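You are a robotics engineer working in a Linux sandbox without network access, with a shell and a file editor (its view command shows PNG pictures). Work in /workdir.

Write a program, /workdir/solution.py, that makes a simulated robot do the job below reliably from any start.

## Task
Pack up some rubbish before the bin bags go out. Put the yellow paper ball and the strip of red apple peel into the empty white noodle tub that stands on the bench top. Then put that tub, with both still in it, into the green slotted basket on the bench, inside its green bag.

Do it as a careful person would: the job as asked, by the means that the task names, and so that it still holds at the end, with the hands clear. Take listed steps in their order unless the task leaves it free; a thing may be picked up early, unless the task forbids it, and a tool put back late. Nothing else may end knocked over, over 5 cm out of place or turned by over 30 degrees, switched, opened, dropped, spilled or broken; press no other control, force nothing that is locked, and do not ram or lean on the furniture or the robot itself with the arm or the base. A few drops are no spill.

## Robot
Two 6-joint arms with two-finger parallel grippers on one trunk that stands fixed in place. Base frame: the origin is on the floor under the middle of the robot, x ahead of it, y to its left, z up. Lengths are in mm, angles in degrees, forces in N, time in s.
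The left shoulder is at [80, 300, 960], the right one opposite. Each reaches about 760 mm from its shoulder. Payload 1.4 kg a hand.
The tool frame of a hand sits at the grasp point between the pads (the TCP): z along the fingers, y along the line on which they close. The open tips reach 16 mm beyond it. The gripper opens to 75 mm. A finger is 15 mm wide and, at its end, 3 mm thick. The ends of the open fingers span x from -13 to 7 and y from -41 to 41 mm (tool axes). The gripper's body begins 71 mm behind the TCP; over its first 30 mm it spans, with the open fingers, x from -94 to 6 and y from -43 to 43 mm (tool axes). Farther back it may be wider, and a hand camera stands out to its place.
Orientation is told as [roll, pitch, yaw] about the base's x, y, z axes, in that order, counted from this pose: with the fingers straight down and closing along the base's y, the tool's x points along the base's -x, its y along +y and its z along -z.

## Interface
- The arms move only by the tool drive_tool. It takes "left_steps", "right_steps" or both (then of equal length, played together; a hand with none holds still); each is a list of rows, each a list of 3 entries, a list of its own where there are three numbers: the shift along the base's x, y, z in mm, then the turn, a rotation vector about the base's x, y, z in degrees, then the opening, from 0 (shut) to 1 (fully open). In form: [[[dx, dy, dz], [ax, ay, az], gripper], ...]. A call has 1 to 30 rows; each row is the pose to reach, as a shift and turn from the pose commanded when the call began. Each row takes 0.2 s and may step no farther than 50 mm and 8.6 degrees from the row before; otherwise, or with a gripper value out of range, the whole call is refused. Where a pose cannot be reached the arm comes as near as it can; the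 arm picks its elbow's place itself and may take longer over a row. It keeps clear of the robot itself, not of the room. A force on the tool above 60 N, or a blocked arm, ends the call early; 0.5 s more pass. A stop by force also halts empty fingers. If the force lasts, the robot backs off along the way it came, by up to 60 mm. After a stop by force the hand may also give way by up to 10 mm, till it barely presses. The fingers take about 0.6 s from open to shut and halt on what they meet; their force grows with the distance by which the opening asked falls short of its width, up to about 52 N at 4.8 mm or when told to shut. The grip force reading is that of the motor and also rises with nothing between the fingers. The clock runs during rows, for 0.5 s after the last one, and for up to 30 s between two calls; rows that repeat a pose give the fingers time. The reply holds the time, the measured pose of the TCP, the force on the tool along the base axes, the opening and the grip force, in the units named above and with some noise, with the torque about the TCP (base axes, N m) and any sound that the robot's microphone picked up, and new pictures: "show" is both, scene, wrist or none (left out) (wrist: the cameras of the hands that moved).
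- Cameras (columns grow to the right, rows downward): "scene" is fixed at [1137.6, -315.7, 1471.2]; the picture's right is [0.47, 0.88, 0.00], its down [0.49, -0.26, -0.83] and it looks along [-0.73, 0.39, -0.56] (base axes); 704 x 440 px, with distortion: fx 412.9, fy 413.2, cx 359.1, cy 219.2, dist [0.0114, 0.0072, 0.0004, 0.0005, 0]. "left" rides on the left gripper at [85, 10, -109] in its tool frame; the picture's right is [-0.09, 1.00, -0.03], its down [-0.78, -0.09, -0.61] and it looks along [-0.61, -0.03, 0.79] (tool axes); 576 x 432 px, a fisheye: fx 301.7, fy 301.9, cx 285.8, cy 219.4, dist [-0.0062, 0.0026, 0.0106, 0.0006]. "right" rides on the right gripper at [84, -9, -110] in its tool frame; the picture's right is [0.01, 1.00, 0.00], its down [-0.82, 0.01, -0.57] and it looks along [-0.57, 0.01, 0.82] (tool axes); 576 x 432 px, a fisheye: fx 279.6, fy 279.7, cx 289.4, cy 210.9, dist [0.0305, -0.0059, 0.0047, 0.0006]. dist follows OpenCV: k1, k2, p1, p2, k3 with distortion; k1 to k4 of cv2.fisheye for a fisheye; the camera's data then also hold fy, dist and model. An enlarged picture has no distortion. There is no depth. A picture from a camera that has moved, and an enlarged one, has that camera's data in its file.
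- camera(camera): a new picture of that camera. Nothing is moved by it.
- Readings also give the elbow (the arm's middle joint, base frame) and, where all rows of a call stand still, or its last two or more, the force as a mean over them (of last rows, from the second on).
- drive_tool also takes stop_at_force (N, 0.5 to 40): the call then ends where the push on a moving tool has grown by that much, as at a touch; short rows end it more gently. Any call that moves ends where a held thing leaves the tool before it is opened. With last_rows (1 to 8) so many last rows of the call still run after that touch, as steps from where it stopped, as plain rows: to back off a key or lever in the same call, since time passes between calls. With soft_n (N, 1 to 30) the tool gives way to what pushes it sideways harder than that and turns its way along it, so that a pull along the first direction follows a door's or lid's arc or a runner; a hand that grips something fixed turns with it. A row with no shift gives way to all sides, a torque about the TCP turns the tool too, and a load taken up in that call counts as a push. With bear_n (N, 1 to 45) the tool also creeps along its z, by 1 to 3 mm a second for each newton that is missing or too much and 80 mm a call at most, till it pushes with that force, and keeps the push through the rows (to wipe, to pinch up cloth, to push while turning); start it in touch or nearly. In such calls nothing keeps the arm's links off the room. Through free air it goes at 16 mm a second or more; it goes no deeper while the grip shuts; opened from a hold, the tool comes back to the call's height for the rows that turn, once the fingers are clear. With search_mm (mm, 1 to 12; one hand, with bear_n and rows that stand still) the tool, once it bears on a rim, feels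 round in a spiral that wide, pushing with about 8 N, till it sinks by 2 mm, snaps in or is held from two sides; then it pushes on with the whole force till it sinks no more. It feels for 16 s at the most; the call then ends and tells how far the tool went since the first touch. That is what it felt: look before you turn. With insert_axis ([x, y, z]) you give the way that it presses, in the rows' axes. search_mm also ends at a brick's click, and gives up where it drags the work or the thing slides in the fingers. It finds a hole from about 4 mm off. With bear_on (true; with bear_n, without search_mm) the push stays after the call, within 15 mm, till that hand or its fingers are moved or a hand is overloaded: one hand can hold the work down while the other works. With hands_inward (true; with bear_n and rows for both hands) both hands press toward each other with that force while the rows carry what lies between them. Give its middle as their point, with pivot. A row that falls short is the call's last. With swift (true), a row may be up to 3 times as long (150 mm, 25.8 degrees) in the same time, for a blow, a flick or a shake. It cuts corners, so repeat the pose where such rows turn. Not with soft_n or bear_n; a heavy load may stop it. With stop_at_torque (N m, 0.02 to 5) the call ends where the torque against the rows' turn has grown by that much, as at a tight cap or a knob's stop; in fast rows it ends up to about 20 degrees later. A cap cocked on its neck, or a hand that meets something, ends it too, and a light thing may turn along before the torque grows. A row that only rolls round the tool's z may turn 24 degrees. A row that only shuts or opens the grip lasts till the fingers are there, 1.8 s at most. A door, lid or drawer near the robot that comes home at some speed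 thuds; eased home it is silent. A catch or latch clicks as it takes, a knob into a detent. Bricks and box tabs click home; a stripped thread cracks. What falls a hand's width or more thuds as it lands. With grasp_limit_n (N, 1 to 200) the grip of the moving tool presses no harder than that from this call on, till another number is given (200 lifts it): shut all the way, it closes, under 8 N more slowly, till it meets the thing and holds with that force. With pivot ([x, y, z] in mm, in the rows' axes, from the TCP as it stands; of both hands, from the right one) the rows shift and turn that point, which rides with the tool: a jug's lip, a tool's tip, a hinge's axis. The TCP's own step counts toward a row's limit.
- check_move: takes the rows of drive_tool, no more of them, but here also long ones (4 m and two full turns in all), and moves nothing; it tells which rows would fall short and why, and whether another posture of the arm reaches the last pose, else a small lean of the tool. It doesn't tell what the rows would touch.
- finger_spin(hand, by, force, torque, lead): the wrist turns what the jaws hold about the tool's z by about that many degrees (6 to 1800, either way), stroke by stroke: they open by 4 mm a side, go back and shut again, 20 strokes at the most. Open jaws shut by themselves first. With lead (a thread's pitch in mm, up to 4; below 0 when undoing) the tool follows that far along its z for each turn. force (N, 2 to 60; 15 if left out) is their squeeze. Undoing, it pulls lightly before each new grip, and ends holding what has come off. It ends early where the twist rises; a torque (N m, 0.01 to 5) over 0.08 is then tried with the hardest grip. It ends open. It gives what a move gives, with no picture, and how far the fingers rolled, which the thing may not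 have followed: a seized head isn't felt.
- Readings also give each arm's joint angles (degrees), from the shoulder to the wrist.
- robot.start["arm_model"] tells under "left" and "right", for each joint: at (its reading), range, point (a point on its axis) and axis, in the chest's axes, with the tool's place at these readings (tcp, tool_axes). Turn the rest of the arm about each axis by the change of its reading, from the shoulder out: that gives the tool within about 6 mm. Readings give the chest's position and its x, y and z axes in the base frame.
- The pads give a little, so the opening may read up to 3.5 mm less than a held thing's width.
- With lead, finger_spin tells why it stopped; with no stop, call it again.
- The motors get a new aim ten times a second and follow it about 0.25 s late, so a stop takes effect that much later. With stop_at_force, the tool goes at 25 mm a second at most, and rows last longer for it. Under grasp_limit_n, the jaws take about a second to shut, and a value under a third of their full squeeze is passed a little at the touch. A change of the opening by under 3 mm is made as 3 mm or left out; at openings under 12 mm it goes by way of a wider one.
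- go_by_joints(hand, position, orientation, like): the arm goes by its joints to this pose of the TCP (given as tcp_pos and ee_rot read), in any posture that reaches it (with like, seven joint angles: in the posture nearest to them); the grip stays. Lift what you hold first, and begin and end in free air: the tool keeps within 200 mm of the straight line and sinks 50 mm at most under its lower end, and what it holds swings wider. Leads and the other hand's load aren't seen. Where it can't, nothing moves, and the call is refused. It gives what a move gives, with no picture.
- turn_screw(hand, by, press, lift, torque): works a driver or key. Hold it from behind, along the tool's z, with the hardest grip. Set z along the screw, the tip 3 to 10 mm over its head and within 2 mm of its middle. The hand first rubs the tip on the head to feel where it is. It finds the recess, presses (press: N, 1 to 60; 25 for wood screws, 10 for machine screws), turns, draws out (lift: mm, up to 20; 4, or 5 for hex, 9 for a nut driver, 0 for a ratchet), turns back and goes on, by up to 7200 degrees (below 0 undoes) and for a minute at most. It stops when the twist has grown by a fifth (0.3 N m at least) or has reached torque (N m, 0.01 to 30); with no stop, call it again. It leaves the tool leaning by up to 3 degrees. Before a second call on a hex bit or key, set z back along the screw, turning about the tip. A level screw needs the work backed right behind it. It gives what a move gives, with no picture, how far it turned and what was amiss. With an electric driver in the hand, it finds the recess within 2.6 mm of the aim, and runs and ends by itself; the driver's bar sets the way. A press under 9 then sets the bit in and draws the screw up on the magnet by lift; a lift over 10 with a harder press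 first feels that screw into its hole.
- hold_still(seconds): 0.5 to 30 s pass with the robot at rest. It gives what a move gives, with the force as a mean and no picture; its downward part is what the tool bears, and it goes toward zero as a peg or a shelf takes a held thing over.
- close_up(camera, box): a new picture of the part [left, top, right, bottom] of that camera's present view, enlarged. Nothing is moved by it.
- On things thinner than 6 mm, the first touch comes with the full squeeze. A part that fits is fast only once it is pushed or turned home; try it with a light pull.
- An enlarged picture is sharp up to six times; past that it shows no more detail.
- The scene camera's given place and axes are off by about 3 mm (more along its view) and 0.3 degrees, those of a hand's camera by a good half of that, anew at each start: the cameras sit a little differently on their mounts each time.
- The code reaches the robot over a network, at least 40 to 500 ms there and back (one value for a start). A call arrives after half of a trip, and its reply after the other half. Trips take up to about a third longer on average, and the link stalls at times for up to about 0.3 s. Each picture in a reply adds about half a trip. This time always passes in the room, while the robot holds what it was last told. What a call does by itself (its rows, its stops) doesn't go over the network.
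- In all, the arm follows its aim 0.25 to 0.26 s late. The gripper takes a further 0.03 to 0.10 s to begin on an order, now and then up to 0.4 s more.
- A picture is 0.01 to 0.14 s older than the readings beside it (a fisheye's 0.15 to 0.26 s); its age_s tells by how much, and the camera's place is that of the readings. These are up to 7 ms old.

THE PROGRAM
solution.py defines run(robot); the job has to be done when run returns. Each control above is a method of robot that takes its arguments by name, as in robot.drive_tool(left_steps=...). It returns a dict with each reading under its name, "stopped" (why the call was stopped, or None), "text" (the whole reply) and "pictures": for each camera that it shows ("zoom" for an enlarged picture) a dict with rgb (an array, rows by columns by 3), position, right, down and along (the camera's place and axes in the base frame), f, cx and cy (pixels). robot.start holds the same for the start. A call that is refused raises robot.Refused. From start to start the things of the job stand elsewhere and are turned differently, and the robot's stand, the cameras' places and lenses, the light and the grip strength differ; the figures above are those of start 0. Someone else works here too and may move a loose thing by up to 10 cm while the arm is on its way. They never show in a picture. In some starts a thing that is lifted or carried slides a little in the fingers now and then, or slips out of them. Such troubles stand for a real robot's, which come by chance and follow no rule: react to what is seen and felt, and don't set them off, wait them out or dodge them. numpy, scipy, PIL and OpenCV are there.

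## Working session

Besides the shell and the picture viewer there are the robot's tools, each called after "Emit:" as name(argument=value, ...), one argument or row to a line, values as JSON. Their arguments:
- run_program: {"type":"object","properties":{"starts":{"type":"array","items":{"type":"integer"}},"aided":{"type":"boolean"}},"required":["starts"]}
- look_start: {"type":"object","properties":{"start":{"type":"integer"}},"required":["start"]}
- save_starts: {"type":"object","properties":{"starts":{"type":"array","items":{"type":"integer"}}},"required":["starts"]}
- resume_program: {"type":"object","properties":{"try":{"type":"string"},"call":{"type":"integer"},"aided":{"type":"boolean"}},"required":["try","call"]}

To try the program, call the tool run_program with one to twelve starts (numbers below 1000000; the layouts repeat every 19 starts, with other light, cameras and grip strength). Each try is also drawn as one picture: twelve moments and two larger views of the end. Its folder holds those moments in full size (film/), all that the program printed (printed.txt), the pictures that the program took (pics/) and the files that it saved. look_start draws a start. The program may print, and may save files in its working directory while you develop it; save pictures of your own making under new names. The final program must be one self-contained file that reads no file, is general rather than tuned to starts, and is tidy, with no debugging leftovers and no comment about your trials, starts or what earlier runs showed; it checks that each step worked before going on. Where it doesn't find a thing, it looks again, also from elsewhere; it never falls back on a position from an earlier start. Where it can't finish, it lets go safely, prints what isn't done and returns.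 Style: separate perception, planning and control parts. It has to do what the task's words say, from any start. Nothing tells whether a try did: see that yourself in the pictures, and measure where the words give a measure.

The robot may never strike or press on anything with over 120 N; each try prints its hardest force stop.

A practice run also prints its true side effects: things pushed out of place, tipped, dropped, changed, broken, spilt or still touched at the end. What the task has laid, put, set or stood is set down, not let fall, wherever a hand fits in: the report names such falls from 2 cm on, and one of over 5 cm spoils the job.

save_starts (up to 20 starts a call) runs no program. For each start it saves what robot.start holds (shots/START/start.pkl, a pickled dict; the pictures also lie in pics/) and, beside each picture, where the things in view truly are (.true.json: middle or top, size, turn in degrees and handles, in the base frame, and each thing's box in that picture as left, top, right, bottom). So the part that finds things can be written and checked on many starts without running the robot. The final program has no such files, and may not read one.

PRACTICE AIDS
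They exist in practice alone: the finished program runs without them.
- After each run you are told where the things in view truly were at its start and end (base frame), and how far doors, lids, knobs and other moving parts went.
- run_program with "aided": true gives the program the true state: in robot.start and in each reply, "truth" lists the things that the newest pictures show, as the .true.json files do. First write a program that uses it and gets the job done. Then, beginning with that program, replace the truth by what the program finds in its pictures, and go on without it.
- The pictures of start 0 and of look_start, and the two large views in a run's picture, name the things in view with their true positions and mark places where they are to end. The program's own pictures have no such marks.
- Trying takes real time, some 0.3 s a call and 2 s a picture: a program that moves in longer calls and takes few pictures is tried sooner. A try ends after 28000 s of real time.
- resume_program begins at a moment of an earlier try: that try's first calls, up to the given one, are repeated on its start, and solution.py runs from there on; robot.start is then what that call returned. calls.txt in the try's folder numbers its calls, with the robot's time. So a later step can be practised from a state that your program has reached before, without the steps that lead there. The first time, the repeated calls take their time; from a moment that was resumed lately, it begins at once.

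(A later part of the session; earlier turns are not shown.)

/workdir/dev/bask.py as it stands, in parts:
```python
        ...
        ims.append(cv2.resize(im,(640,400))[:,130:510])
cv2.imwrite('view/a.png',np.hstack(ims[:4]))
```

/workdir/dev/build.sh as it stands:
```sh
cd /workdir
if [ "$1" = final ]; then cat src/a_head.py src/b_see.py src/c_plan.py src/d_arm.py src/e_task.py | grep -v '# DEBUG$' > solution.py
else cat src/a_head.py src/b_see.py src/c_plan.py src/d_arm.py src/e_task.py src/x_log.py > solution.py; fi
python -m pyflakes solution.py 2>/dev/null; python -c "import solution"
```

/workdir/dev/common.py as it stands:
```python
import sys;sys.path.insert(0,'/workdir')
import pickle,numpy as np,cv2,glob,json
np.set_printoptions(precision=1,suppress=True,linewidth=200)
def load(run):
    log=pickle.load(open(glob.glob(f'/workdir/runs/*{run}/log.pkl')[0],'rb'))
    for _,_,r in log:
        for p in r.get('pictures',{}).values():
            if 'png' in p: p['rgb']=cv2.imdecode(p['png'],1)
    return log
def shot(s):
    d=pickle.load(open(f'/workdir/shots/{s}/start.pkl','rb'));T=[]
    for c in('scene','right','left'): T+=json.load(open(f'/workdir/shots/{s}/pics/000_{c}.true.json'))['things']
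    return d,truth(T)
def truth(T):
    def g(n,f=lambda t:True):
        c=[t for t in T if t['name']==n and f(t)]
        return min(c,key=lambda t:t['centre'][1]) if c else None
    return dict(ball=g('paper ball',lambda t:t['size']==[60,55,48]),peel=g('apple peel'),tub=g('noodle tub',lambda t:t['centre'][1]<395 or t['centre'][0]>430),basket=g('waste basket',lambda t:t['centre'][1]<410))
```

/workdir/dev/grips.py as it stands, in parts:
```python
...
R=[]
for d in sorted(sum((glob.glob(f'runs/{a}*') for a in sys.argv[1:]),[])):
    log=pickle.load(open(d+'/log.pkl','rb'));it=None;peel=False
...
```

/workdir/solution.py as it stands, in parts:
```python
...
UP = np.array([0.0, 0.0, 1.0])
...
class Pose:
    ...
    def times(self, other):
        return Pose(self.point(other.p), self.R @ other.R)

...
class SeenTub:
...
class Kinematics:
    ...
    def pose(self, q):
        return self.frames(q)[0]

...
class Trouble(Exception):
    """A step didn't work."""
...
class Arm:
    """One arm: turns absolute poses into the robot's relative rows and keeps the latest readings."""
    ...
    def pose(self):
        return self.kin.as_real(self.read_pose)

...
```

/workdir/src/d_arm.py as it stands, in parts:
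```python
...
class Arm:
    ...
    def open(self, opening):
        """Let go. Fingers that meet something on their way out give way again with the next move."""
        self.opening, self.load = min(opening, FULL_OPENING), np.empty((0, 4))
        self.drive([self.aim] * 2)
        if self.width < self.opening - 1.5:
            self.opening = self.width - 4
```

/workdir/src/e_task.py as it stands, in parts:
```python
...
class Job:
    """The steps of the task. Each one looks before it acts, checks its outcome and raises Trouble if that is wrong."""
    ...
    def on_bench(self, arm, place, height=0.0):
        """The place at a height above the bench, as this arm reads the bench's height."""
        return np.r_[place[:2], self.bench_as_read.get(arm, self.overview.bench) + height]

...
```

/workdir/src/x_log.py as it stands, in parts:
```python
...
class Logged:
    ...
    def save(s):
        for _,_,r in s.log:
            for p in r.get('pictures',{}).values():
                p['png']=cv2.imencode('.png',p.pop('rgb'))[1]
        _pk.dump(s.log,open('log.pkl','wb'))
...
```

Emit:
run_program(
  starts=[96,97,98,99,100,101,102,103],
)

```text
start 96: the program ran to its end; ended at 142 s after 78 calls; force stops 0; side effects: none; picture: runs/019_start96/film.png
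truly, at the start (base frame, mm): paper ball middle [624.0, -26.0, 790.0], turned -125.0 degrees; noodle tub middle [447.0, 133.0, 809.0], turned -178.0 degrees; apple peel middle [462.0, -55.0, 772.0], turned -40.0 degrees; waste basket middle [550.0, 353.0, 872.0], turned 42.0 degrees; green basket's bag middle [548.0, 354.0, 905.0]; green basket's bag drawstring middle [550.0, 362.0, 908.0]; black bin's bag middle [372.0, 591.0, 912.0]; black waste bin middle [370.0, 596.0, 886.0], turned 42.0 degrees; black bin's bag drawstring middle [373.0, 594.0, 935.0]; outer folded bag strip middle [698.0, 191.0, 778.0], its own corners [[580.0, 164.0, 767.0], [660.0, 75.0, 767.0], [739.0, 147.0, 767.0], [659.0, 236.0, 767.0]], 37% lying open; bin bag roll middle [713.0, 204.0, 785.0], turned -48.0 degrees; inner folded bag strip middle [713.0, 204.0, 783.0], its own corners [[659.0, 236.0, 767.0], [740.0, 147.0, 767.0], [756.0, 162.0, 767.0], [675.0, 251.0, 767.0]], 15% lying open
truly, at the end (base frame, mm): paper ball middle [537.0, 335.0, 820.0], turned -126.0 degrees; noodle tub middle [550.0, 350.0, 831.0], turned -155.0 degrees; apple peel middle [519.0, 357.0, 793.0], turned 58.0 degrees; waste basket middle [552.0, 350.0, 872.0], turned 41.0 degrees; green basket's bag drawstring middle [551.0, 353.0, 920.0]; black bin's bag drawstring middle [373.0, 594.0, 935.0]; green basket's bag middle [549.0, 351.0, 890.0]; black bin's bag middle [372.0, 591.0, 912.0]; black waste bin middle [370.0, 596.0, 886.0], turned 42.0 degrees
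truly, parts that move: spray bottle trigger turns from 0 (shut) to 20 (open) degrees: -0 at the start, -0 to -0 on the way, -0 at the end

start 97: the program ran to its end; ended at 145 s after 80 calls; force stops 0; side effects: none; picture: runs/019_start97/film.png
truly, at the start (base frame, mm): paper ball middle [569.0, -157.0, 775.0], turned -133.0 degrees; noodle tub middle [462.0, -33.0, 794.0], turned -42.0 degrees; apple peel middle [600.0, -316.0, 756.0], turned -34.0 degrees; waste basket middle [581.0, 207.0, 856.0], turned 45.0 degrees; black bin's bag middle [392.0, 436.0, 896.0]; black waste bin middle [389.0, 441.0, 871.0], turned 45.0 degrees; black bin's bag drawstring middle [393.0, 439.0, 920.0]; green basket's bag middle [579.0, 208.0, 890.0]; green basket's bag drawstring middle [581.0, 216.0, 892.0]; waste basket middle [673.0, 468.0, 856.0], turned 45.0 degrees
truly, at the end (base frame, mm): paper ball middle [589.0, 200.0, 820.0], turned -161.0 degrees; noodle tub middle [574.0, 213.0, 838.0], turned -32.0 degrees; apple peel middle [555.0, 255.0, 813.0], turned 32.0 degrees; waste basket middle [580.0, 207.0, 856.0], turned 45.0 degrees; black bin's bag drawstring middle [393.0, 439.0, 920.0]; black bin's bag middle [392.0, 436.0, 896.0]; black waste bin middle [389.0, 441.0, 871.0], turned 45.0 degrees; green basket's bag drawstring middle [583.0, 221.0, 901.0]; green basket's bag middle [579.0, 208.0, 877.0]
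truly, parts that move: spray bottle trigger turns from 0 (shut) to 20 (open) degrees: -0 at the start, -0 to -0 on the way, -0 at the end

start 98: the program ran to its end; ended at 143 s after 77 calls; force stops 0; side effects: none; picture: runs/019_start98/film.png
truly, at the start (base frame, mm): paper ball middle [523.0, -118.0, 787.0], turned -93.0 degrees; noodle tub middle [428.0, 19.0, 806.0], turned -148.0 degrees; apple peel middle [553.0, -202.0, 768.0], turned -54.0 degrees; waste basket middle [532.0, 303.0, 868.0], turned 40.0 degrees; green basket's bag middle [530.0, 304.0, 902.0]; green basket's bag drawstring middle [533.0, 312.0, 904.0]; black bin's bag middle [365.0, 549.0, 908.0]; black waste bin middle [363.0, 553.0, 883.0], turned 40.0 degrees; black bin's bag drawstring middle [366.0, 551.0, 932.0]; outer folded bag strip middle [673.0, 135.0, 775.0], its own corners [[553.0, 113.0, 763.0], [630.0, 21.0, 763.0], [712.0, 89.0, 764.0], [636.0, 181.0, 764.0]], 37% lying open; bin bag roll middle [689.0, 147.0, 782.0], turned -50.0 degrees; inner folded bag strip middle [689.0, 147.0, 779.0], its own corners [[636.0, 182.0, 763.0], [713.0, 89.0, 764.0], [730.0, 103.0, 764.0], [653.0, 195.0, 764.0]], 15% lying open; waste basket middle [647.0, 555.0, 868.0], turned 40.0 degrees; paper ball middle [735.0, -36.0, 783.0], turned -28.0 degrees
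truly, at the end (base frame, mm): paper ball middle [550.0, 296.0, 810.0], turned -96.0 degrees; noodle tub middle [530.0, 295.0, 826.0], turned -110.0 degrees; apple peel middle [500.0, 308.0, 794.0], turned 76.0 degrees; waste basket middle [531.0, 300.0, 868.0], turned 40.0 degrees; black bin's bag drawstring middle [366.0, 551.0, 932.0]; green basket's bag drawstring middle [530.0, 311.0, 906.0]; green basket's bag middle [529.0, 303.0, 889.0]; black bin's bag middle [365.0, 549.0, 908.0]; black waste bin middle [363.0, 553.0, 883.0], turned 40.0 degrees
truly, parts that move: spray bottle trigger turns from 0 (shut) to 20 (open) degrees: -0 at the start, -0 to -0 on the way, -0 at the end

start 99: the program ran to its end; ended at 152 s after 77 calls; force stops 0; side effects: none; picture: runs/019_start99/film.png
truly, at the start (base frame, mm): paper ball middle [627.0, 28.0, 790.0], turned -177.0 degrees; noodle tub middle [406.0, 191.0, 809.0], turned -147.0 degrees; apple peel middle [468.0, -16.0, 772.0], turned 168.0 degrees; waste basket middle [529.0, 376.0, 872.0], turned 46.0 degrees; green basket's bag middle [528.0, 376.0, 905.0]; green basket's bag drawstring middle [529.0, 385.0, 908.0]; black bin's bag middle [335.0, 601.0, 912.0]; black waste bin middle [333.0, 605.0, 886.0], turned 46.0 degrees; black bin's bag drawstring middle [336.0, 604.0, 935.0]; outer folded bag strip middle [689.0, 224.0, 778.0], its own corners [[572.0, 189.0, 767.0], [659.0, 106.0, 767.0], [733.0, 184.0, 767.0], [646.0, 267.0, 767.0]], 37% lying open; bin bag roll middle [703.0, 239.0, 785.0], turned -44.0 degrees; inner folded bag strip middle [702.0, 239.0, 783.0], its own corners [[647.0, 267.0, 767.0], [733.0, 184.0, 767.0], [748.0, 199.0, 768.0], [661.0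, 282.0, 768.0]], 15% lying open
truly, at the end (base frame, mm): paper ball middle [532.0, 403.0, 819.0], turned -132.0 degrees; noodle tub middle [527.0, 386.0, 838.0], turned -110.0 degrees; apple peel middle [496.0, 379.0, 801.0], turned -93.0 degrees; waste basket middle [526.0, 383.0, 872.0], turned 47.0 degrees; green basket's bag drawstring middle [528.0, 392.0, 916.0]; green basket's bag middle [525.0, 384.0, 890.0]; black bin's bag drawstring middle [336.0, 604.0, 935.0]; black bin's bag middle [335.0, 601.0, 912.0]; black waste bin middle [333.0, 605.0, 886.0], turned 46.0 degrees
truly, parts that move: spray bottle trigger turns from 0 (shut) to 20 (open) degrees: -0 at the start, -0 to -0 on the way, -0 at the end

start 100: the program ran to its end; ended at 142 s after 78 calls; force stops 0; side effects: none; picture: runs/019_start100/film.png
truly, at the start (base frame, mm): paper ball middle [574.0, -15.0, 789.0], turned 139.0 degrees; noodle tub middle [403.0, 118.0, 807.0], turned -176.0 degrees; apple peel middle [469.0, 5.0, 770.0], turned -69.0 degrees; waste basket middle [510.0, 340.0, 870.0], turned 42.0 degrees; green basket's bag middle [509.0, 341.0, 903.0]; green basket's bag drawstring middle [511.0, 350.0, 906.0]; black bin's bag middle [334.0, 580.0, 910.0]; black waste bin middle [332.0, 584.0, 885.0], turned 42.0 degrees; black bin's bag drawstring middle [335.0, 583.0, 934.0]; outer folded bag strip middle [658.0, 177.0, 777.0], its own corners [[539.0, 151.0, 765.0], [619.0, 62.0, 765.0], [698.0, 133.0, 765.0], [618.0, 222.0, 765.0]], 37% lying open; bin bag roll middle [673.0, 190.0, 784.0], turned -48.0 degrees; inner folded bag strip middle [672.0, 190.0, 781.0], its own corners [[619.0, 223.0, 765.0], [699.0, 134.0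, 765.0], [715.0, 148.0, 766.0], [635.0, 237.0, 766.0]], 15% lying open; waste basket middle [617.0, 596.0, 870.0], turned 42.0 degrees
truly, at the end (base frame, mm): paper ball middle [495.0, 356.0, 813.0], turned -106.0 degrees; noodle tub middle [507.0, 341.0, 832.0], turned -134.0 degrees; apple peel middle [524.0, 349.0, 794.0], turned 81.0 degrees; waste basket middle [509.0, 343.0, 870.0], turned 42.0 degrees; green basket's bag drawstring middle [505.0, 350.0, 915.0]; green basket's bag middle [506.0, 344.0, 889.0]; black bin's bag drawstring middle [335.0, 583.0, 934.0]; black bin's bag middle [334.0, 580.0, 910.0]; black waste bin middle [332.0, 584.0, 885.0], turned 42.0 degrees
truly, parts that move: spray bottle trigger turns from 0 (shut) to 20 (open) degrees: -0 at the start, -0 to -0 on the way, -0 at the end

start 101: the program ran to its end; ended at 153 s after 77 calls; force stops 0; side effects: none; picture: runs/019_start101/film.png
truly, at the start (base frame, mm): paper ball middle [670.0, -171.0, 791.0], turned 0.0 degrees; noodle tub middle [494.0, 68.0, 810.0], turned 87.0 degrees; apple peel middle [612.0, -99.0, 772.0], turned -32.0 degrees; waste basket middle [585.0, 315.0, 872.0], turned 43.0 degrees; black bin's bag middle [403.0, 550.0, 912.0]; black waste bin middle [400.0, 555.0, 887.0], turned 43.0 degrees; black bin's bag drawstring middle [403.0, 553.0, 936.0]; green basket's bag middle [584.0, 316.0, 906.0]; green basket's bag drawstring middle [585.0, 325.0, 908.0]
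truly, at the end (base frame, mm): paper ball middle [588.0, 307.0, 827.0], turned 22.0 degrees; noodle tub middle [584.0, 306.0, 843.0], turned 117.0 degrees; apple peel middle [545.0, 300.0, 813.0], turned 84.0 degrees; waste basket middle [585.0, 315.0, 872.0], turned 43.0 degrees; black bin's bag drawstring middle [403.0, 553.0, 936.0]; black bin's bag middle [403.0, 550.0, 912.0]; green basket's bag drawstring middle [581.0, 307.0, 930.0]; black waste bin middle [400.0, 555.0, 887.0], turned 43.0 degrees; green basket's bag middle [581.0, 315.0, 891.0]
truly, parts that move: spray bottle trigger turns from 0 (shut) to 20 (open) degrees: -0 at the start, -0 to -0 on the way, -0 at the end

start 102: the program ran to its end; ended at 170 s after 84 calls; force stops 0; side effects: none; picture: runs/019_start102/film.png
truly, at the start (base frame, mm): paper ball middle [639.0, -25.0, 775.0], turned 34.0 degrees; noodle tub middle [484.0, -17.0, 794.0], turned 58.0 degrees; apple peel middle [598.0, -210.0, 757.0], turned -144.0 degrees; waste basket middle [528.0, 300.0, 857.0], turned 49.0 degrees; black bin's bag middle [322.0, 514.0, 897.0]; black waste bin middle [319.0, 518.0, 871.0], turned 49.0 degrees; black bin's bag drawstring middle [322.0, 517.0, 920.0]; green basket's bag middle [526.0, 300.0, 890.0]; green basket's bag drawstring middle [527.0, 309.0, 893.0]; waste basket middle [599.0, 568.0, 857.0], turned 49.0 degrees; outer folded bag strip middle [696.0, 158.0, 763.0], its own corners [[581.0, 116.0, 752.0], [673.0, 38.0, 752.0], [742.0, 119.0, 752.0], [651.0, 197.0, 752.0]], 37% lying open; bin bag roll middle [709.0, 173.0, 770.0], turned -41.0 degrees; inner folded bag strip middle [709.0, 173.0, 768.0], its own corners [[651.0,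 198.0, 752.0], [743.0, 120.0, 752.0], [757.0, 136.0, 753.0], [665.0, 214.0, 753.0]], 15% lying open
truly, at the end (base frame, mm): paper ball middle [531.0, 290.0, 815.0], turned 5.0 degrees; noodle tub middle [519.0, 308.0, 827.0], turned 94.0 degrees; apple peel middle [505.0, 331.0, 786.0], turned -155.0 degrees; waste basket middle [524.0, 307.0, 857.0], turned 50.0 degrees; black bin's bag drawstring middle [322.0, 517.0, 920.0]; black bin's bag middle [322.0, 514.0, 897.0]; black waste bin middle [319.0, 518.0, 871.0], turned 49.0 degrees; green basket's bag drawstring middle [518.0, 317.0, 902.0]; green basket's bag middle [522.0, 309.0, 876.0]
truly, parts that move: spray bottle trigger turns from 0 (shut) to 20 (open) degrees: -0 at the start, -0 to -0 on the way, -0 at the end

start 103: the program ran to its end; ended at 171 s after 78 calls; force stops 0; side effects: none; picture: runs/019_start103/film.png
truly, at the start (base frame, mm): paper ball middle [651.0, -103.0, 789.0], turned 21.0 degrees; noodle tub middle [473.0, 57.0, 808.0], turned 68.0 degrees; apple peel middle [456.0, -62.0, 771.0], turned -52.0 degrees; waste basket middle [563.0, 265.0, 871.0], turned 44.0 degrees; black bin's bag middle [377.0, 496.0, 911.0]; black waste bin middle [374.0, 501.0, 885.0], turned 44.0 degrees; black bin's bag drawstring middle [378.0, 499.0, 934.0]; green basket's bag middle [562.0, 266.0, 904.0]; green basket's bag drawstring middle [564.0, 274.0, 907.0]; waste basket middle [658.0, 525.0, 871.0], turned 44.0 degrees
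truly, at the end (base frame, mm): paper ball middle [563.0, 270.0, 822.0], turned 61.0 degrees; noodle tub middle [565.0, 266.0, 838.0], turned 97.0 degrees; apple peel middle [537.0, 276.0, 797.0], turned 59.0 degrees; waste basket middle [563.0, 266.0, 871.0], turned 44.0 degrees; black bin's bag drawstring middle [378.0, 499.0, 934.0]; black bin's bag middle [377.0, 496.0, 911.0]; black waste bin middle [374.0, 501.0, 885.0], turned 44.0 degrees; green basket's bag drawstring middle [561.0, 270.0, 918.0]; green basket's bag middle [560.0, 267.0, 890.0]; noodle tub middle [376.0, 493.0, 814.0], turned 84.0 degrees
truly, parts that move: spray bottle trigger turns from 0 (shut) to 20 (open) degrees: -0 at the start, -0 to -0 on the way, -0 at the end
```

```bash
cd /workdir; grep -E "TROUBLE|^Done|^Not" runs/019*/out.txt | cut -c1-170; cat > dev/ends.py <<'X'
from common import *
ims=[]
for d in sorted(sum((glob.glob(f'runs/{a}*') for a in sys.argv[1:]),[]),key=lambda d:int(d.split('start')[1])):
    f=sorted(glob.glob(d+'/pics/*left*.png'))[-1];im=cv2.imread(f);im=(255*(im/255.)**0.7).astype(np.uint8)[0:260,140:440]
    cv2.putText(im,d[9:],(4,14),0,0.5,(0,0,255),1);ims.append(im)
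while len(ims)%4: ims.append(0*ims[0])
cv2.imwrite('view/a.png',np.vstack([np.hstack(ims[i:i+4]) for i in range(0,len(ims),4)]))
X
python dev/ends.py 019
```

```text
runs/019_start100/out.txt:Done.
runs/019_start101/out.txt:Done.
runs/019_start102/out.txt:Done.
runs/019_start103/out.txt:Done.
runs/019_start96/out.txt:Done.
runs/019_start97/out.txt:Done.
runs/019_start98/out.txt:Done.
runs/019_start99/out.txt:Done.
```

View /workdir/view/a.png

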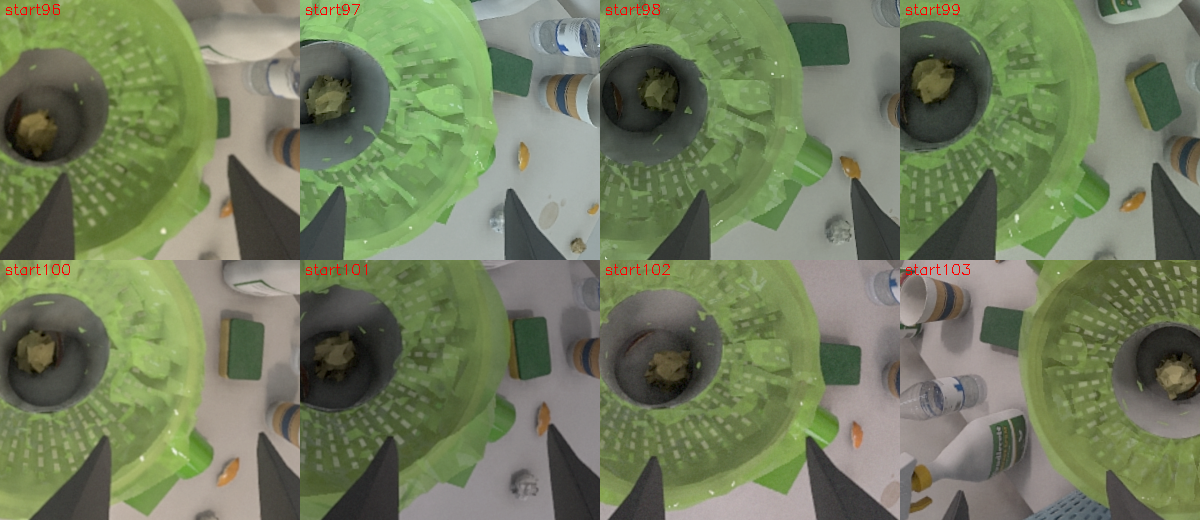

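View /workdir/runs/019_start97/film.png

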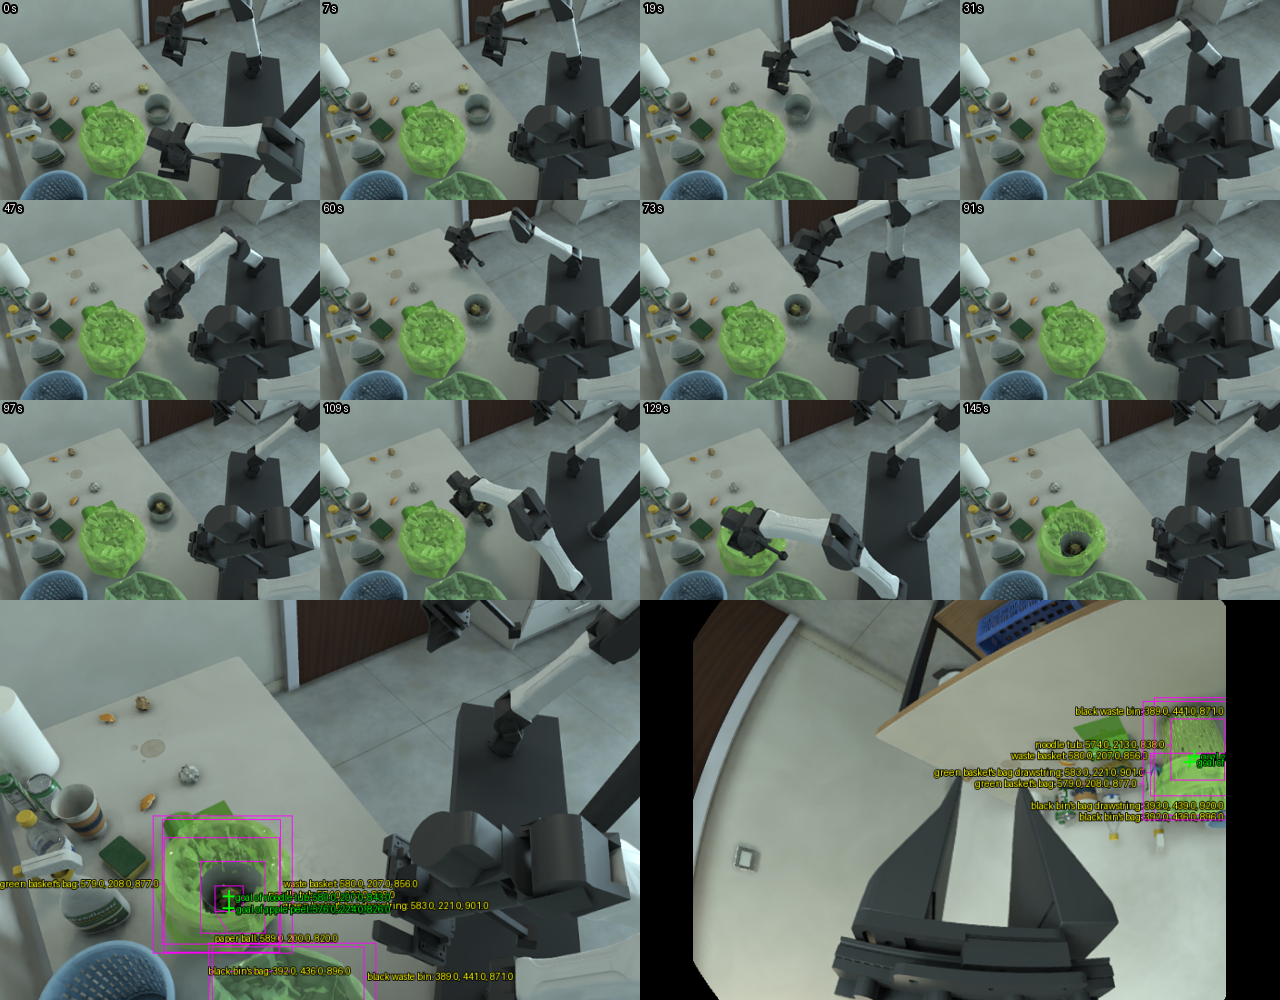

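```bash
cd /workdir; grep -h "in basket" runs/019_start97/out.txt; cat > src/x_fault.py <<'X'


_plain = run
def run(robot):
    """practice harness: false beliefs stand for moved things, opened fingers for slips"""
    T = {t["name"] + str(t["size"][0]): np.array(t["centre"], float) for t in sorted(robot.start["truth"], key=lambda t: -t["centre"][1]) if "size" in t}
    tub = next(v for k, v in T.items() if k.startswith("noodle tub")); basket = next(v for k, v in T.items() if k.startswith("waste basket"))
    rnd = np.random.default_rng(int(abs(robot.start["pictures"]["scene"]["f"]) * 100))
    def shift(at, others):
        for _ in range(200):
            a = rnd.uniform(0, 6.28); d = rnd.uniform(50, 100) * np.array([np.cos(a), np.sin(a), 0])
            if all(np.linalg.norm((at + d - o)[:2]) > r for o, r in others) and 390 < (at + d)[0] < 660: return d
        return 0 * d
    S = dict(fake=0, tubfake=0, located=set(), gauges=0, slip=None, slipped=set())
    locate, sight, gauge, sight_tub, drive, shut = Job.locate, Job.sight_litter, Job.gauge_by_tub, Job.sight_tub, Arm.drive, Arm.shut
    def my_locate(job, kind):
        S["job"] = job; p = locate(job, kind)
        if MOVES and p is not None and kind not in S["located"]:
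            S["located"].add(kind); d = shift(p.middle, [(tub, 125)])
            p = S["patch"] = replace(p, middle=p.middle + d, heading=p.heading + rnd.uniform(-40, 40)); S["fake"] = rnd.integers(0, 4)
            print("FAULT moved", kind.name, -d, "after", S["fake"], "looks")
        return p
    def my_sight(arm, kind, near):
        if S["fake"] > 0:
            S["fake"] -= 1; return replace(S["patch"], middle=near, eye=arm.pose.times(arm.camera).p, length=49.5, breadth=49.5)
        return sight(arm, kind, near)
    which = rnd.integers(1, 4)
    def my_gauge(job, arm, pose_at):
        S["gauges"] += 1
        if MOVES and S["gauges"] in (which, 3):
            d = shift(job.tub, [(basket, 215)]); job.tub = job.tub + d; S["tubfake"] = rnd.integers(0, 2)
            print("FAULT moved tub", -d, "after", S["tubfake"], "looks")
        return gauge(job, arm, pose_at)
    def my_sight_tub(job, arm, view, slack):
        if S["tubfake"] > 0:
            S["tubfake"] -= 1; return SeenTub(job.on_bench(arm, job.tub), UP, 1)
        return sight_tub(job, arm, view, slack)
    def my_shut(arm, force):
        shut(arm, force); S["slip"] = rnd.uniform(*SLIP_HEIGHTS) + arm.pose.p[2]
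    def my_drive(arm, aims, **o):
        hold = "job" in S and S["job"].hold
        if hold and hold.kind.__name__ in SLIPS and hold.kind not in S["slipped"]:
            k = next((i for i, a in enumerate(aims) if a.p[2] > S["slip"]), None)
            if k is not None:
                S["slipped"].add(hold.kind); drive(arm, aims[:k + 1])
                print("FAULT slip", hold.kind.name, arm.pose.p[2] - hold.taken_from.p[2])
                arm.opening = arm.width + 22; drive(arm, [arm.aim] * 2); arm.opening = 0; drive(arm, [arm.aim] * 2)
                raise Trouble("slipped")
        drive(arm, aims, **o)
    Job.locate, Job.sight_litter, Job.gauge_by_tub, Job.sight_tub, Arm.drive, Arm.shut = my_locate, staticmethod(my_sight), my_gauge, my_sight_tub, my_drive, my_shut
    _plain(robot)
X
cat > dev/fault.sh <<'X'
cd /workdir; (cat src/[a-d]_*.py src/e_task.py src/x_fault.py; echo "MOVES, SLIPS, SLIP_HEIGHTS = $1"; cat src/x_log.py) > solution.py
X
sh dev/fault.sh "True, (), (0,1)"
```

```text
in basket [ 3.2 12.8 37.2] [  0.7 -13.3  55.7] 0.9571428571428572 [<class '<run_path>.Ball'>, <class '<run_path>.Peel'>]
```

Emit:
run_program(
  starts=[20,23,26,29,32,35],
  aided=true,
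)

```text
start 20: the program ran to its end; ended at 260 s after 155 calls; force stops 0; side effects: none; picture: runs/020_start20/film.png
truly, at the start (base frame, mm): paper ball middle [624.0, -26.0, 790.0], turned -125.0 degrees; noodle tub middle [447.0, 133.0, 809.0], turned -178.0 degrees; apple peel middle [462.0, -55.0, 772.0], turned -40.0 degrees; waste basket middle [550.0, 353.0, 872.0], turned 42.0 degrees; green basket's bag middle [548.0, 354.0, 905.0]; green basket's bag drawstring middle [550.0, 362.0, 908.0]; black bin's bag middle [372.0, 591.0, 912.0]; black waste bin middle [370.0, 596.0, 886.0], turned 42.0 degrees; black bin's bag drawstring middle [373.0, 594.0, 935.0]; outer folded bag strip middle [698.0, 191.0, 778.0], its own corners [[580.0, 164.0, 767.0], [660.0, 75.0, 767.0], [739.0, 147.0, 767.0], [659.0, 236.0, 767.0]], 37% lying open; bin bag roll middle [713.0, 204.0, 785.0], turned -48.0 degrees; inner folded bag strip middle [713.0, 204.0, 783.0], its own corners [[659.0, 236.0, 767.0], [740.0, 147.0, 767.0], [756.0, 162.0, 767.0], [675.0, 251.0, 767.0]], 15% lying open
truly, at the end (base frame, mm): paper ball middle [528.0, 350.0, 819.0], turned -52.0 degrees; noodle tub middle [550.0, 353.0, 835.0], turned -145.0 degrees; apple peel middle [561.0, 343.0, 803.0], turned 95.0 degrees; waste basket middle [550.0, 353.0, 872.0], turned 42.0 degrees; green basket's bag drawstring middle [553.0, 361.0, 914.0]; black bin's bag drawstring middle [373.0, 594.0, 935.0]; green basket's bag middle [548.0, 354.0, 890.0]; black bin's bag middle [372.0, 591.0, 912.0]; black waste bin middle [370.0, 596.0, 886.0], turned 42.0 degrees
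truly, parts that move: spray bottle trigger turns from 0 (shut) to 20 (open) degrees: -0 at the start, -0 to -0 on the way, -0 at the end

start 23: the program ran to its end; ended at 164 s after 98 calls; force stops 0; side effects: none; picture: runs/020_start23/film.png
truly, at the start (base frame, mm): paper ball middle [627.0, 28.0, 790.0], turned -177.0 degrees; noodle tub middle [406.0, 191.0, 809.0], turned -147.0 degrees; apple peel middle [468.0, -16.0, 772.0], turned 168.0 degrees; waste basket middle [529.0, 376.0, 872.0], turned 46.0 degrees; green basket's bag middle [528.0, 377.0, 905.0]; green basket's bag drawstring middle [529.0, 385.0, 906.0]; black bin's bag middle [335.0, 601.0, 912.0]; black waste bin middle [333.0, 605.0, 886.0], turned 46.0 degrees; black bin's bag drawstring middle [336.0, 604.0, 935.0]; outer folded bag strip middle [689.0, 224.0, 778.0], its own corners [[572.0, 189.0, 767.0], [659.0, 106.0, 767.0], [733.0, 184.0, 767.0], [646.0, 267.0, 767.0]], 37% lying open; bin bag roll middle [703.0, 239.0, 785.0], turned -44.0 degrees; inner folded bag strip middle [702.0, 239.0, 783.0], its own corners [[647.0, 267.0, 767.0], [733.0, 184.0, 767.0], [748.0, 199.0, 768.0], [661.0, 282.0, 768.0]], 15% lying open
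truly, at the end (base frame, mm): paper ball middle [511.0, 381.0, 820.0], turned -112.0 degrees; noodle tub middle [526.0, 377.0, 838.0], turned -117.0 degrees; apple peel middle [539.0, 391.0, 799.0], turned -57.0 degrees; waste basket middle [529.0, 376.0, 872.0], turned 46.0 degrees; green basket's bag drawstring middle [527.0, 381.0, 917.0]; green basket's bag middle [527.0, 376.0, 890.0]; black bin's bag drawstring middle [336.0, 604.0, 935.0]; black bin's bag middle [335.0, 601.0, 912.0]; black waste bin middle [333.0, 605.0, 886.0], turned 46.0 degrees
truly, parts that move: spray bottle trigger turns from 0 (shut) to 20 (open) degrees: -0 at the start, -0 to -0 on the way, -0 at the end

start 26: the program ran to its end; ended at 272 s after 149 calls; force stops 0; side effects: none; picture: runs/020_start26/film.png
truly, at the start (base frame, mm): paper ball middle [639.0, -25.0, 775.0], turned 34.0 degrees; noodle tub middle [484.0, -17.0, 794.0], turned 58.0 degrees; apple peel middle [598.0, -210.0, 757.0], turned -144.0 degrees; waste basket middle [528.0, 300.0, 857.0], turned 49.0 degrees; black bin's bag middle [322.0, 514.0, 897.0]; black waste bin middle [319.0, 518.0, 871.0], turned 49.0 degrees; black bin's bag drawstring middle [322.0, 517.0, 920.0]; green basket's bag middle [526.0, 300.0, 890.0]; green basket's bag drawstring middle [527.0, 309.0, 893.0]; waste basket middle [599.0, 568.0, 857.0], turned 49.0 degrees; outer folded bag strip middle [696.0, 158.0, 763.0], its own corners [[581.0, 116.0, 752.0], [673.0, 38.0, 752.0], [742.0, 119.0, 752.0], [651.0, 197.0, 752.0]], 37% lying open; bin bag roll middle [709.0, 173.0, 770.0], turned -41.0 degrees; inner folded bag strip middle [709.0, 173.0, 768.0], its own corners [[651.0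, 198.0, 752.0], [743.0, 120.0, 752.0], [757.0, 136.0, 753.0], [665.0, 214.0, 753.0]], 15% lying open
truly, at the end (base frame, mm): paper ball middle [523.0, 303.0, 810.0], turned 166.0 degrees; noodle tub middle [525.0, 291.0, 832.0], turned 96.0 degrees; apple peel middle [552.0, 289.0, 791.0], turned -62.0 degrees; waste basket middle [528.0, 300.0, 857.0], turned 50.0 degrees; black bin's bag drawstring middle [322.0, 517.0, 920.0]; green basket's bag drawstring middle [517.0, 294.0, 915.0]; black bin's bag middle [322.0, 514.0, 897.0]; black waste bin middle [319.0, 518.0, 871.0], turned 49.0 degrees; green basket's bag middle [522.0, 300.0, 875.0]
truly, parts that move: spray bottle trigger turns from 0 (shut) to 20 (open) degrees: -0 at the start, -0 to -0 on the way, -0 at the end

start 29: the program ran to its end; ended at 156 s after 88 calls; force stops 0; side effects: none; picture: runs/020_start29/film.png
truly, at the start (base frame, mm): paper ball middle [515.0, -164.0, 778.0], turned -72.0 degrees; noodle tub middle [487.0, 6.0, 797.0], turned 137.0 degrees; apple peel middle [500.0, -230.0, 760.0], turned 98.0 degrees; waste basket middle [526.0, 230.0, 860.0], turned 48.0 degrees; black bin's bag middle [326.0, 450.0, 899.0]; black waste bin middle [324.0, 455.0, 874.0], turned 48.0 degrees; black bin's bag drawstring middle [327.0, 453.0, 923.0]; green basket's bag middle [524.0, 230.0, 893.0]; green basket's bag drawstring middle [525.0, 239.0, 896.0]; waste basket middle [606.0, 495.0, 860.0], turned 48.0 degrees; outer folded bag strip middle [689.0, 82.0, 766.0], its own corners [[573.0, 44.0, 755.0], [661.0, -37.0, 755.0], [734.0, 42.0, 755.0], [645.0, 123.0, 755.0]], 37% lying open; bin bag roll middle [702.0, 97.0, 773.0], turned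 -42.0 degrees; inner folded bag strip middle [702.0, 96.0, 771.0], its own corners [[645.0, 124.0, 755.0], [734.0, 43.0, 755.0], [749.0, 58.0, 756.0], [660.0, 139.0, 756.0]], 15% lying open
truly, at the end (base frame, mm): paper ball middle [529.0, 246.0, 803.0], turned 40.0 degrees; noodle tub middle [523.0, 233.0, 823.0], turned 173.0 degrees; apple peel middle [550.0, 220.0, 787.0], turned 78.0 degrees; waste basket middle [524.0, 233.0, 860.0], turned 48.0 degrees; black bin's bag drawstring middle [327.0, 453.0, 923.0]; black bin's bag middle [326.0, 450.0, 899.0]; black waste bin middle [324.0, 455.0, 874.0], turned 48.0 degrees; green basket's bag drawstring middle [520.0, 238.0, 907.0]; green basket's bag middle [521.0, 233.0, 878.0]
truly, parts that move: spray bottle trigger turns from 0 (shut) to 20 (open) degrees: -0 at the start, -0 to -0 on the way, -0 at the end

start 32: the program ran to its end; ended at 184 s after 106 calls; force stops 0; side effects: none; picture: runs/020_start32/film.png
truly, at the start (base frame, mm): paper ball middle [543.0, 4.0, 792.0], turned -53.0 degrees; noodle tub middle [386.0, 90.0, 810.0], turned 131.0 degrees; apple peel middle [491.0, -142.0, 773.0], turned 52.0 degrees; waste basket middle [426.0, 361.0, 873.0], turned 51.0 degrees; outer folded bag strip middle [597.0, 222.0, 780.0], its own corners [[483.0, 178.0, 768.0], [576.0, 102.0, 768.0], [644.0, 185.0, 768.0], [551.0, 261.0, 768.0]], 37% lying open; bin bag roll middle [610.0, 237.0, 787.0], turned -39.0 degrees; inner folded bag strip middle [609.0, 237.0, 784.0], its own corners [[551.0, 261.0, 768.0], [644.0, 185.0, 768.0], [658.0, 202.0, 769.0], [565.0, 278.0, 769.0]], 15% lying open; green basket's bag middle [424.0, 361.0, 906.0]; green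 basket's bag drawstring middle [425.0, 370.0, 908.0]; paper ball middle [690.0, 66.0, 790.0], turned -17.0 degrees; sponge middle [688.0, 327.0, 784.0]; orange peel middle [741.0, 172.0, 774.0], turned 40.0 degrees; spray bottle middle [659.0, 491.0, 903.0], turned -139.0 degrees; paper cup middle [823.0, 282.0, 824.0], turned 71.0 degrees; spray bottle trigger middle [687.0, 515.0, 993.0], turned to -0.0 degrees (shut 0.0, open 20.0); water bottle middle [837.0, 447.0, 874.0], turned 91.0 degrees
truly, at the end (base frame, mm): paper ball middle [436.0, 351.0, 814.0], turned -147.0 degrees; noodle tub middle [426.0, 362.0, 834.0], turned 112.0 degrees; apple peel middle [414.0, 405.0, 811.0], turned 21.0 degrees; waste basket middle [426.0, 361.0, 873.0], turned 51.0 degrees; green basket's bag drawstring middle [427.0, 371.0, 914.0]; green basket's bag middle [424.0, 361.0, 892.0]; black bin's bag drawstring middle [216.0, 573.0, 937.0]; black bin's bag middle [215.0, 570.0, 913.0]; black waste bin middle [212.0, 574.0, 888.0], turned 51.0 degrees; noodle tub middle [215.0, 567.0, 817.0], turned 91.0 degrees
truly, parts that move: spray bottle trigger turns from 0 (shut) to 20 (open) degrees: -0 at the start, -0 to -0 on the way, -0 at the end

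start 35: the program ran to its end; ended at 162 s after 99 calls; force stops 0; side effects: none; picture: runs/020_start35/film.png
truly, at the start (base frame, mm): paper ball middle [644.0, -186.0, 776.0], turned 74.0 degrees; noodle tub middle [466.0, -79.0, 795.0], turned 40.0 degrees; apple peel middle [517.0, -205.0, 757.0], turned -115.0 degrees; waste basket middle [512.0, 257.0, 857.0], turned 40.0 degrees; black bin's bag middle [343.0, 502.0, 898.0]; black waste bin middle [340.0, 506.0, 872.0], turned 40.0 degrees; green basket's bag middle [510.0, 258.0, 891.0]; black bin's bag drawstring middle [344.0, 504.0, 921.0]; green basket's bag drawstring middle [513.0, 266.0, 893.0]; waste basket middle [625.0, 510.0, 857.0], turned 40.0 degrees; paper ball middle [718.0, -80.0, 776.0], turned -27.0 degrees; outer folded bag strip middle [654.0, 90.0, 764.0], its own corners [[535.0, 67.0, 752.0], [612.0, -24.0, 752.0], [694.0, 45.0, 753.0], [616.0, 136.0, 753.0]], 37% lying open; bin bag roll middle [670.0, 103.0, 771.0], turned -50.0 degrees; inner folded bag strip middle [670.0, 103.0, 768.0], its own corners [[617.0, 137.0, 753.0], [694.0, 45.0, 753.0], [711.0, 59.0, 753.0], [633.0, 150.0, 753.0]], 15% lying open
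truly, at the end (base frame, mm): paper ball middle [526.0, 255.0, 807.0], turned 70.0 degrees; noodle tub middle [519.0, 258.0, 822.0], turned 74.0 degrees; apple peel middle [490.0, 278.0, 788.0], turned -112.0 degrees; waste basket middle [515.0, 257.0, 857.0], turned 41.0 degrees; black bin's bag drawstring middle [344.0, 504.0, 921.0]; black bin's bag middle [343.0, 502.0, 898.0]; green basket's bag drawstring middle [519.0, 266.0, 899.0]; black waste bin middle [340.0, 506.0, 872.0], turned 40.0 degrees; green basket's bag middle [513.0, 257.0, 877.0]
truly, parts that move: spray bottle trigger turns from 0 (shut) to 20 (open) degrees: -0 at the start, -0 to -0 on the way, -0 at the end
```

```bash
cd /workdir; sh dev/build.sh; cat > dev/tr.py <<'X'
from common import *
import re
for d in sorted(sum((glob.glob(f'runs/{a}*') for a in sys.argv[1:]),[])):
    n=0;s=[]
    for l in open(d+'/out.txt'):
        m=re.match(r'  #(\d+)',l)
        if m: n=int(m[1])
        if re.match('FAULT|TROUBLE|Trouble|Done|Not',l): s.append(f'#{n} '+l.strip()[:130].replace('the ',''))
    print(d[5:],' | '.join(s))
X
python dev/tr.py 020
```

```text
020_start20 #3 FAULT moved yellow paper ball [ 52.6 -11.8  -0. ] after 0 looks | #31 FAULT moved apple peel [54.7 36.9 -0. ] after 3 looks | #41 TROUBLE apple peel isn't in fingers | #60 FAULT moved tub [-37.6  83.5  -0. ] after 1 looks | #63 TROUBLE tub has been moved | #89 FAULT moved tub [-79.2  47.2  -0. ] after 1 looks | #92 TROUBLE tub has been moved | #154 Done.
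020_start23 #3 FAULT moved yellow paper ball [ -6.9 -53.   -0. ] after 1 looks | #30 FAULT moved apple peel [-68.4 -30.1  -0. ] after 3 looks | #39 TROUBLE apple peel isn't in fingers | #58 FAULT moved tub [-11.5  71.6  -0. ] after 0 looks | #73 FAULT moved tub [-56.8  24.5  -0. ] after 0 looks | #97 Done.
020_start26 #3 FAULT moved yellow paper ball [ 45.8 -83.   -0. ] after 0 looks | #18 FAULT moved tub [40.  75.1 -0. ] after 1 looks | #21 TROUBLE tub has been moved | #58 FAULT moved apple peel [ 15.9 -59.1  -0. ] after 2 looks | #78 FAULT moved tub [ 6.3 77.3 -0. ] after 1 looks | #81 TROUBLE tub has been moved | #148 Done.
020_start29 #3 FAULT moved yellow paper ball [ 2.4 86.6 -0. ] after 2 looks | #32 FAULT moved apple peel [-0.5 61.7 -0. ] after 2 looks | #63 FAULT moved tub [-52.4  72.   -0. ] after 0 looks | #87 Done.
020_start32 #3 FAULT moved yellow paper ball [-78.3  33.8  -0. ] after 3 looks | #12 TROUBLE yellow paper ball isn't in fingers | #41 FAULT moved apple peel [30.2 58.2 -0. ] after 2 looks | #50 TROUBLE apple peel isn't where it was | #81 FAULT moved tub [-68.3 -43.3  -0. ] after 0 looks | #105 Done.
020_start35 #3 FAULT moved yellow paper ball [45.3 39.  -0. ] after 2 looks | #32 FAULT moved apple peel [-44.9  65.4  -0. ] after 3 looks | #42 TROUBLE apple peel isn't in fingers | #74 FAULT moved tub [48.  30.1 -0. ] after 0 looks | #98 Done.
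```

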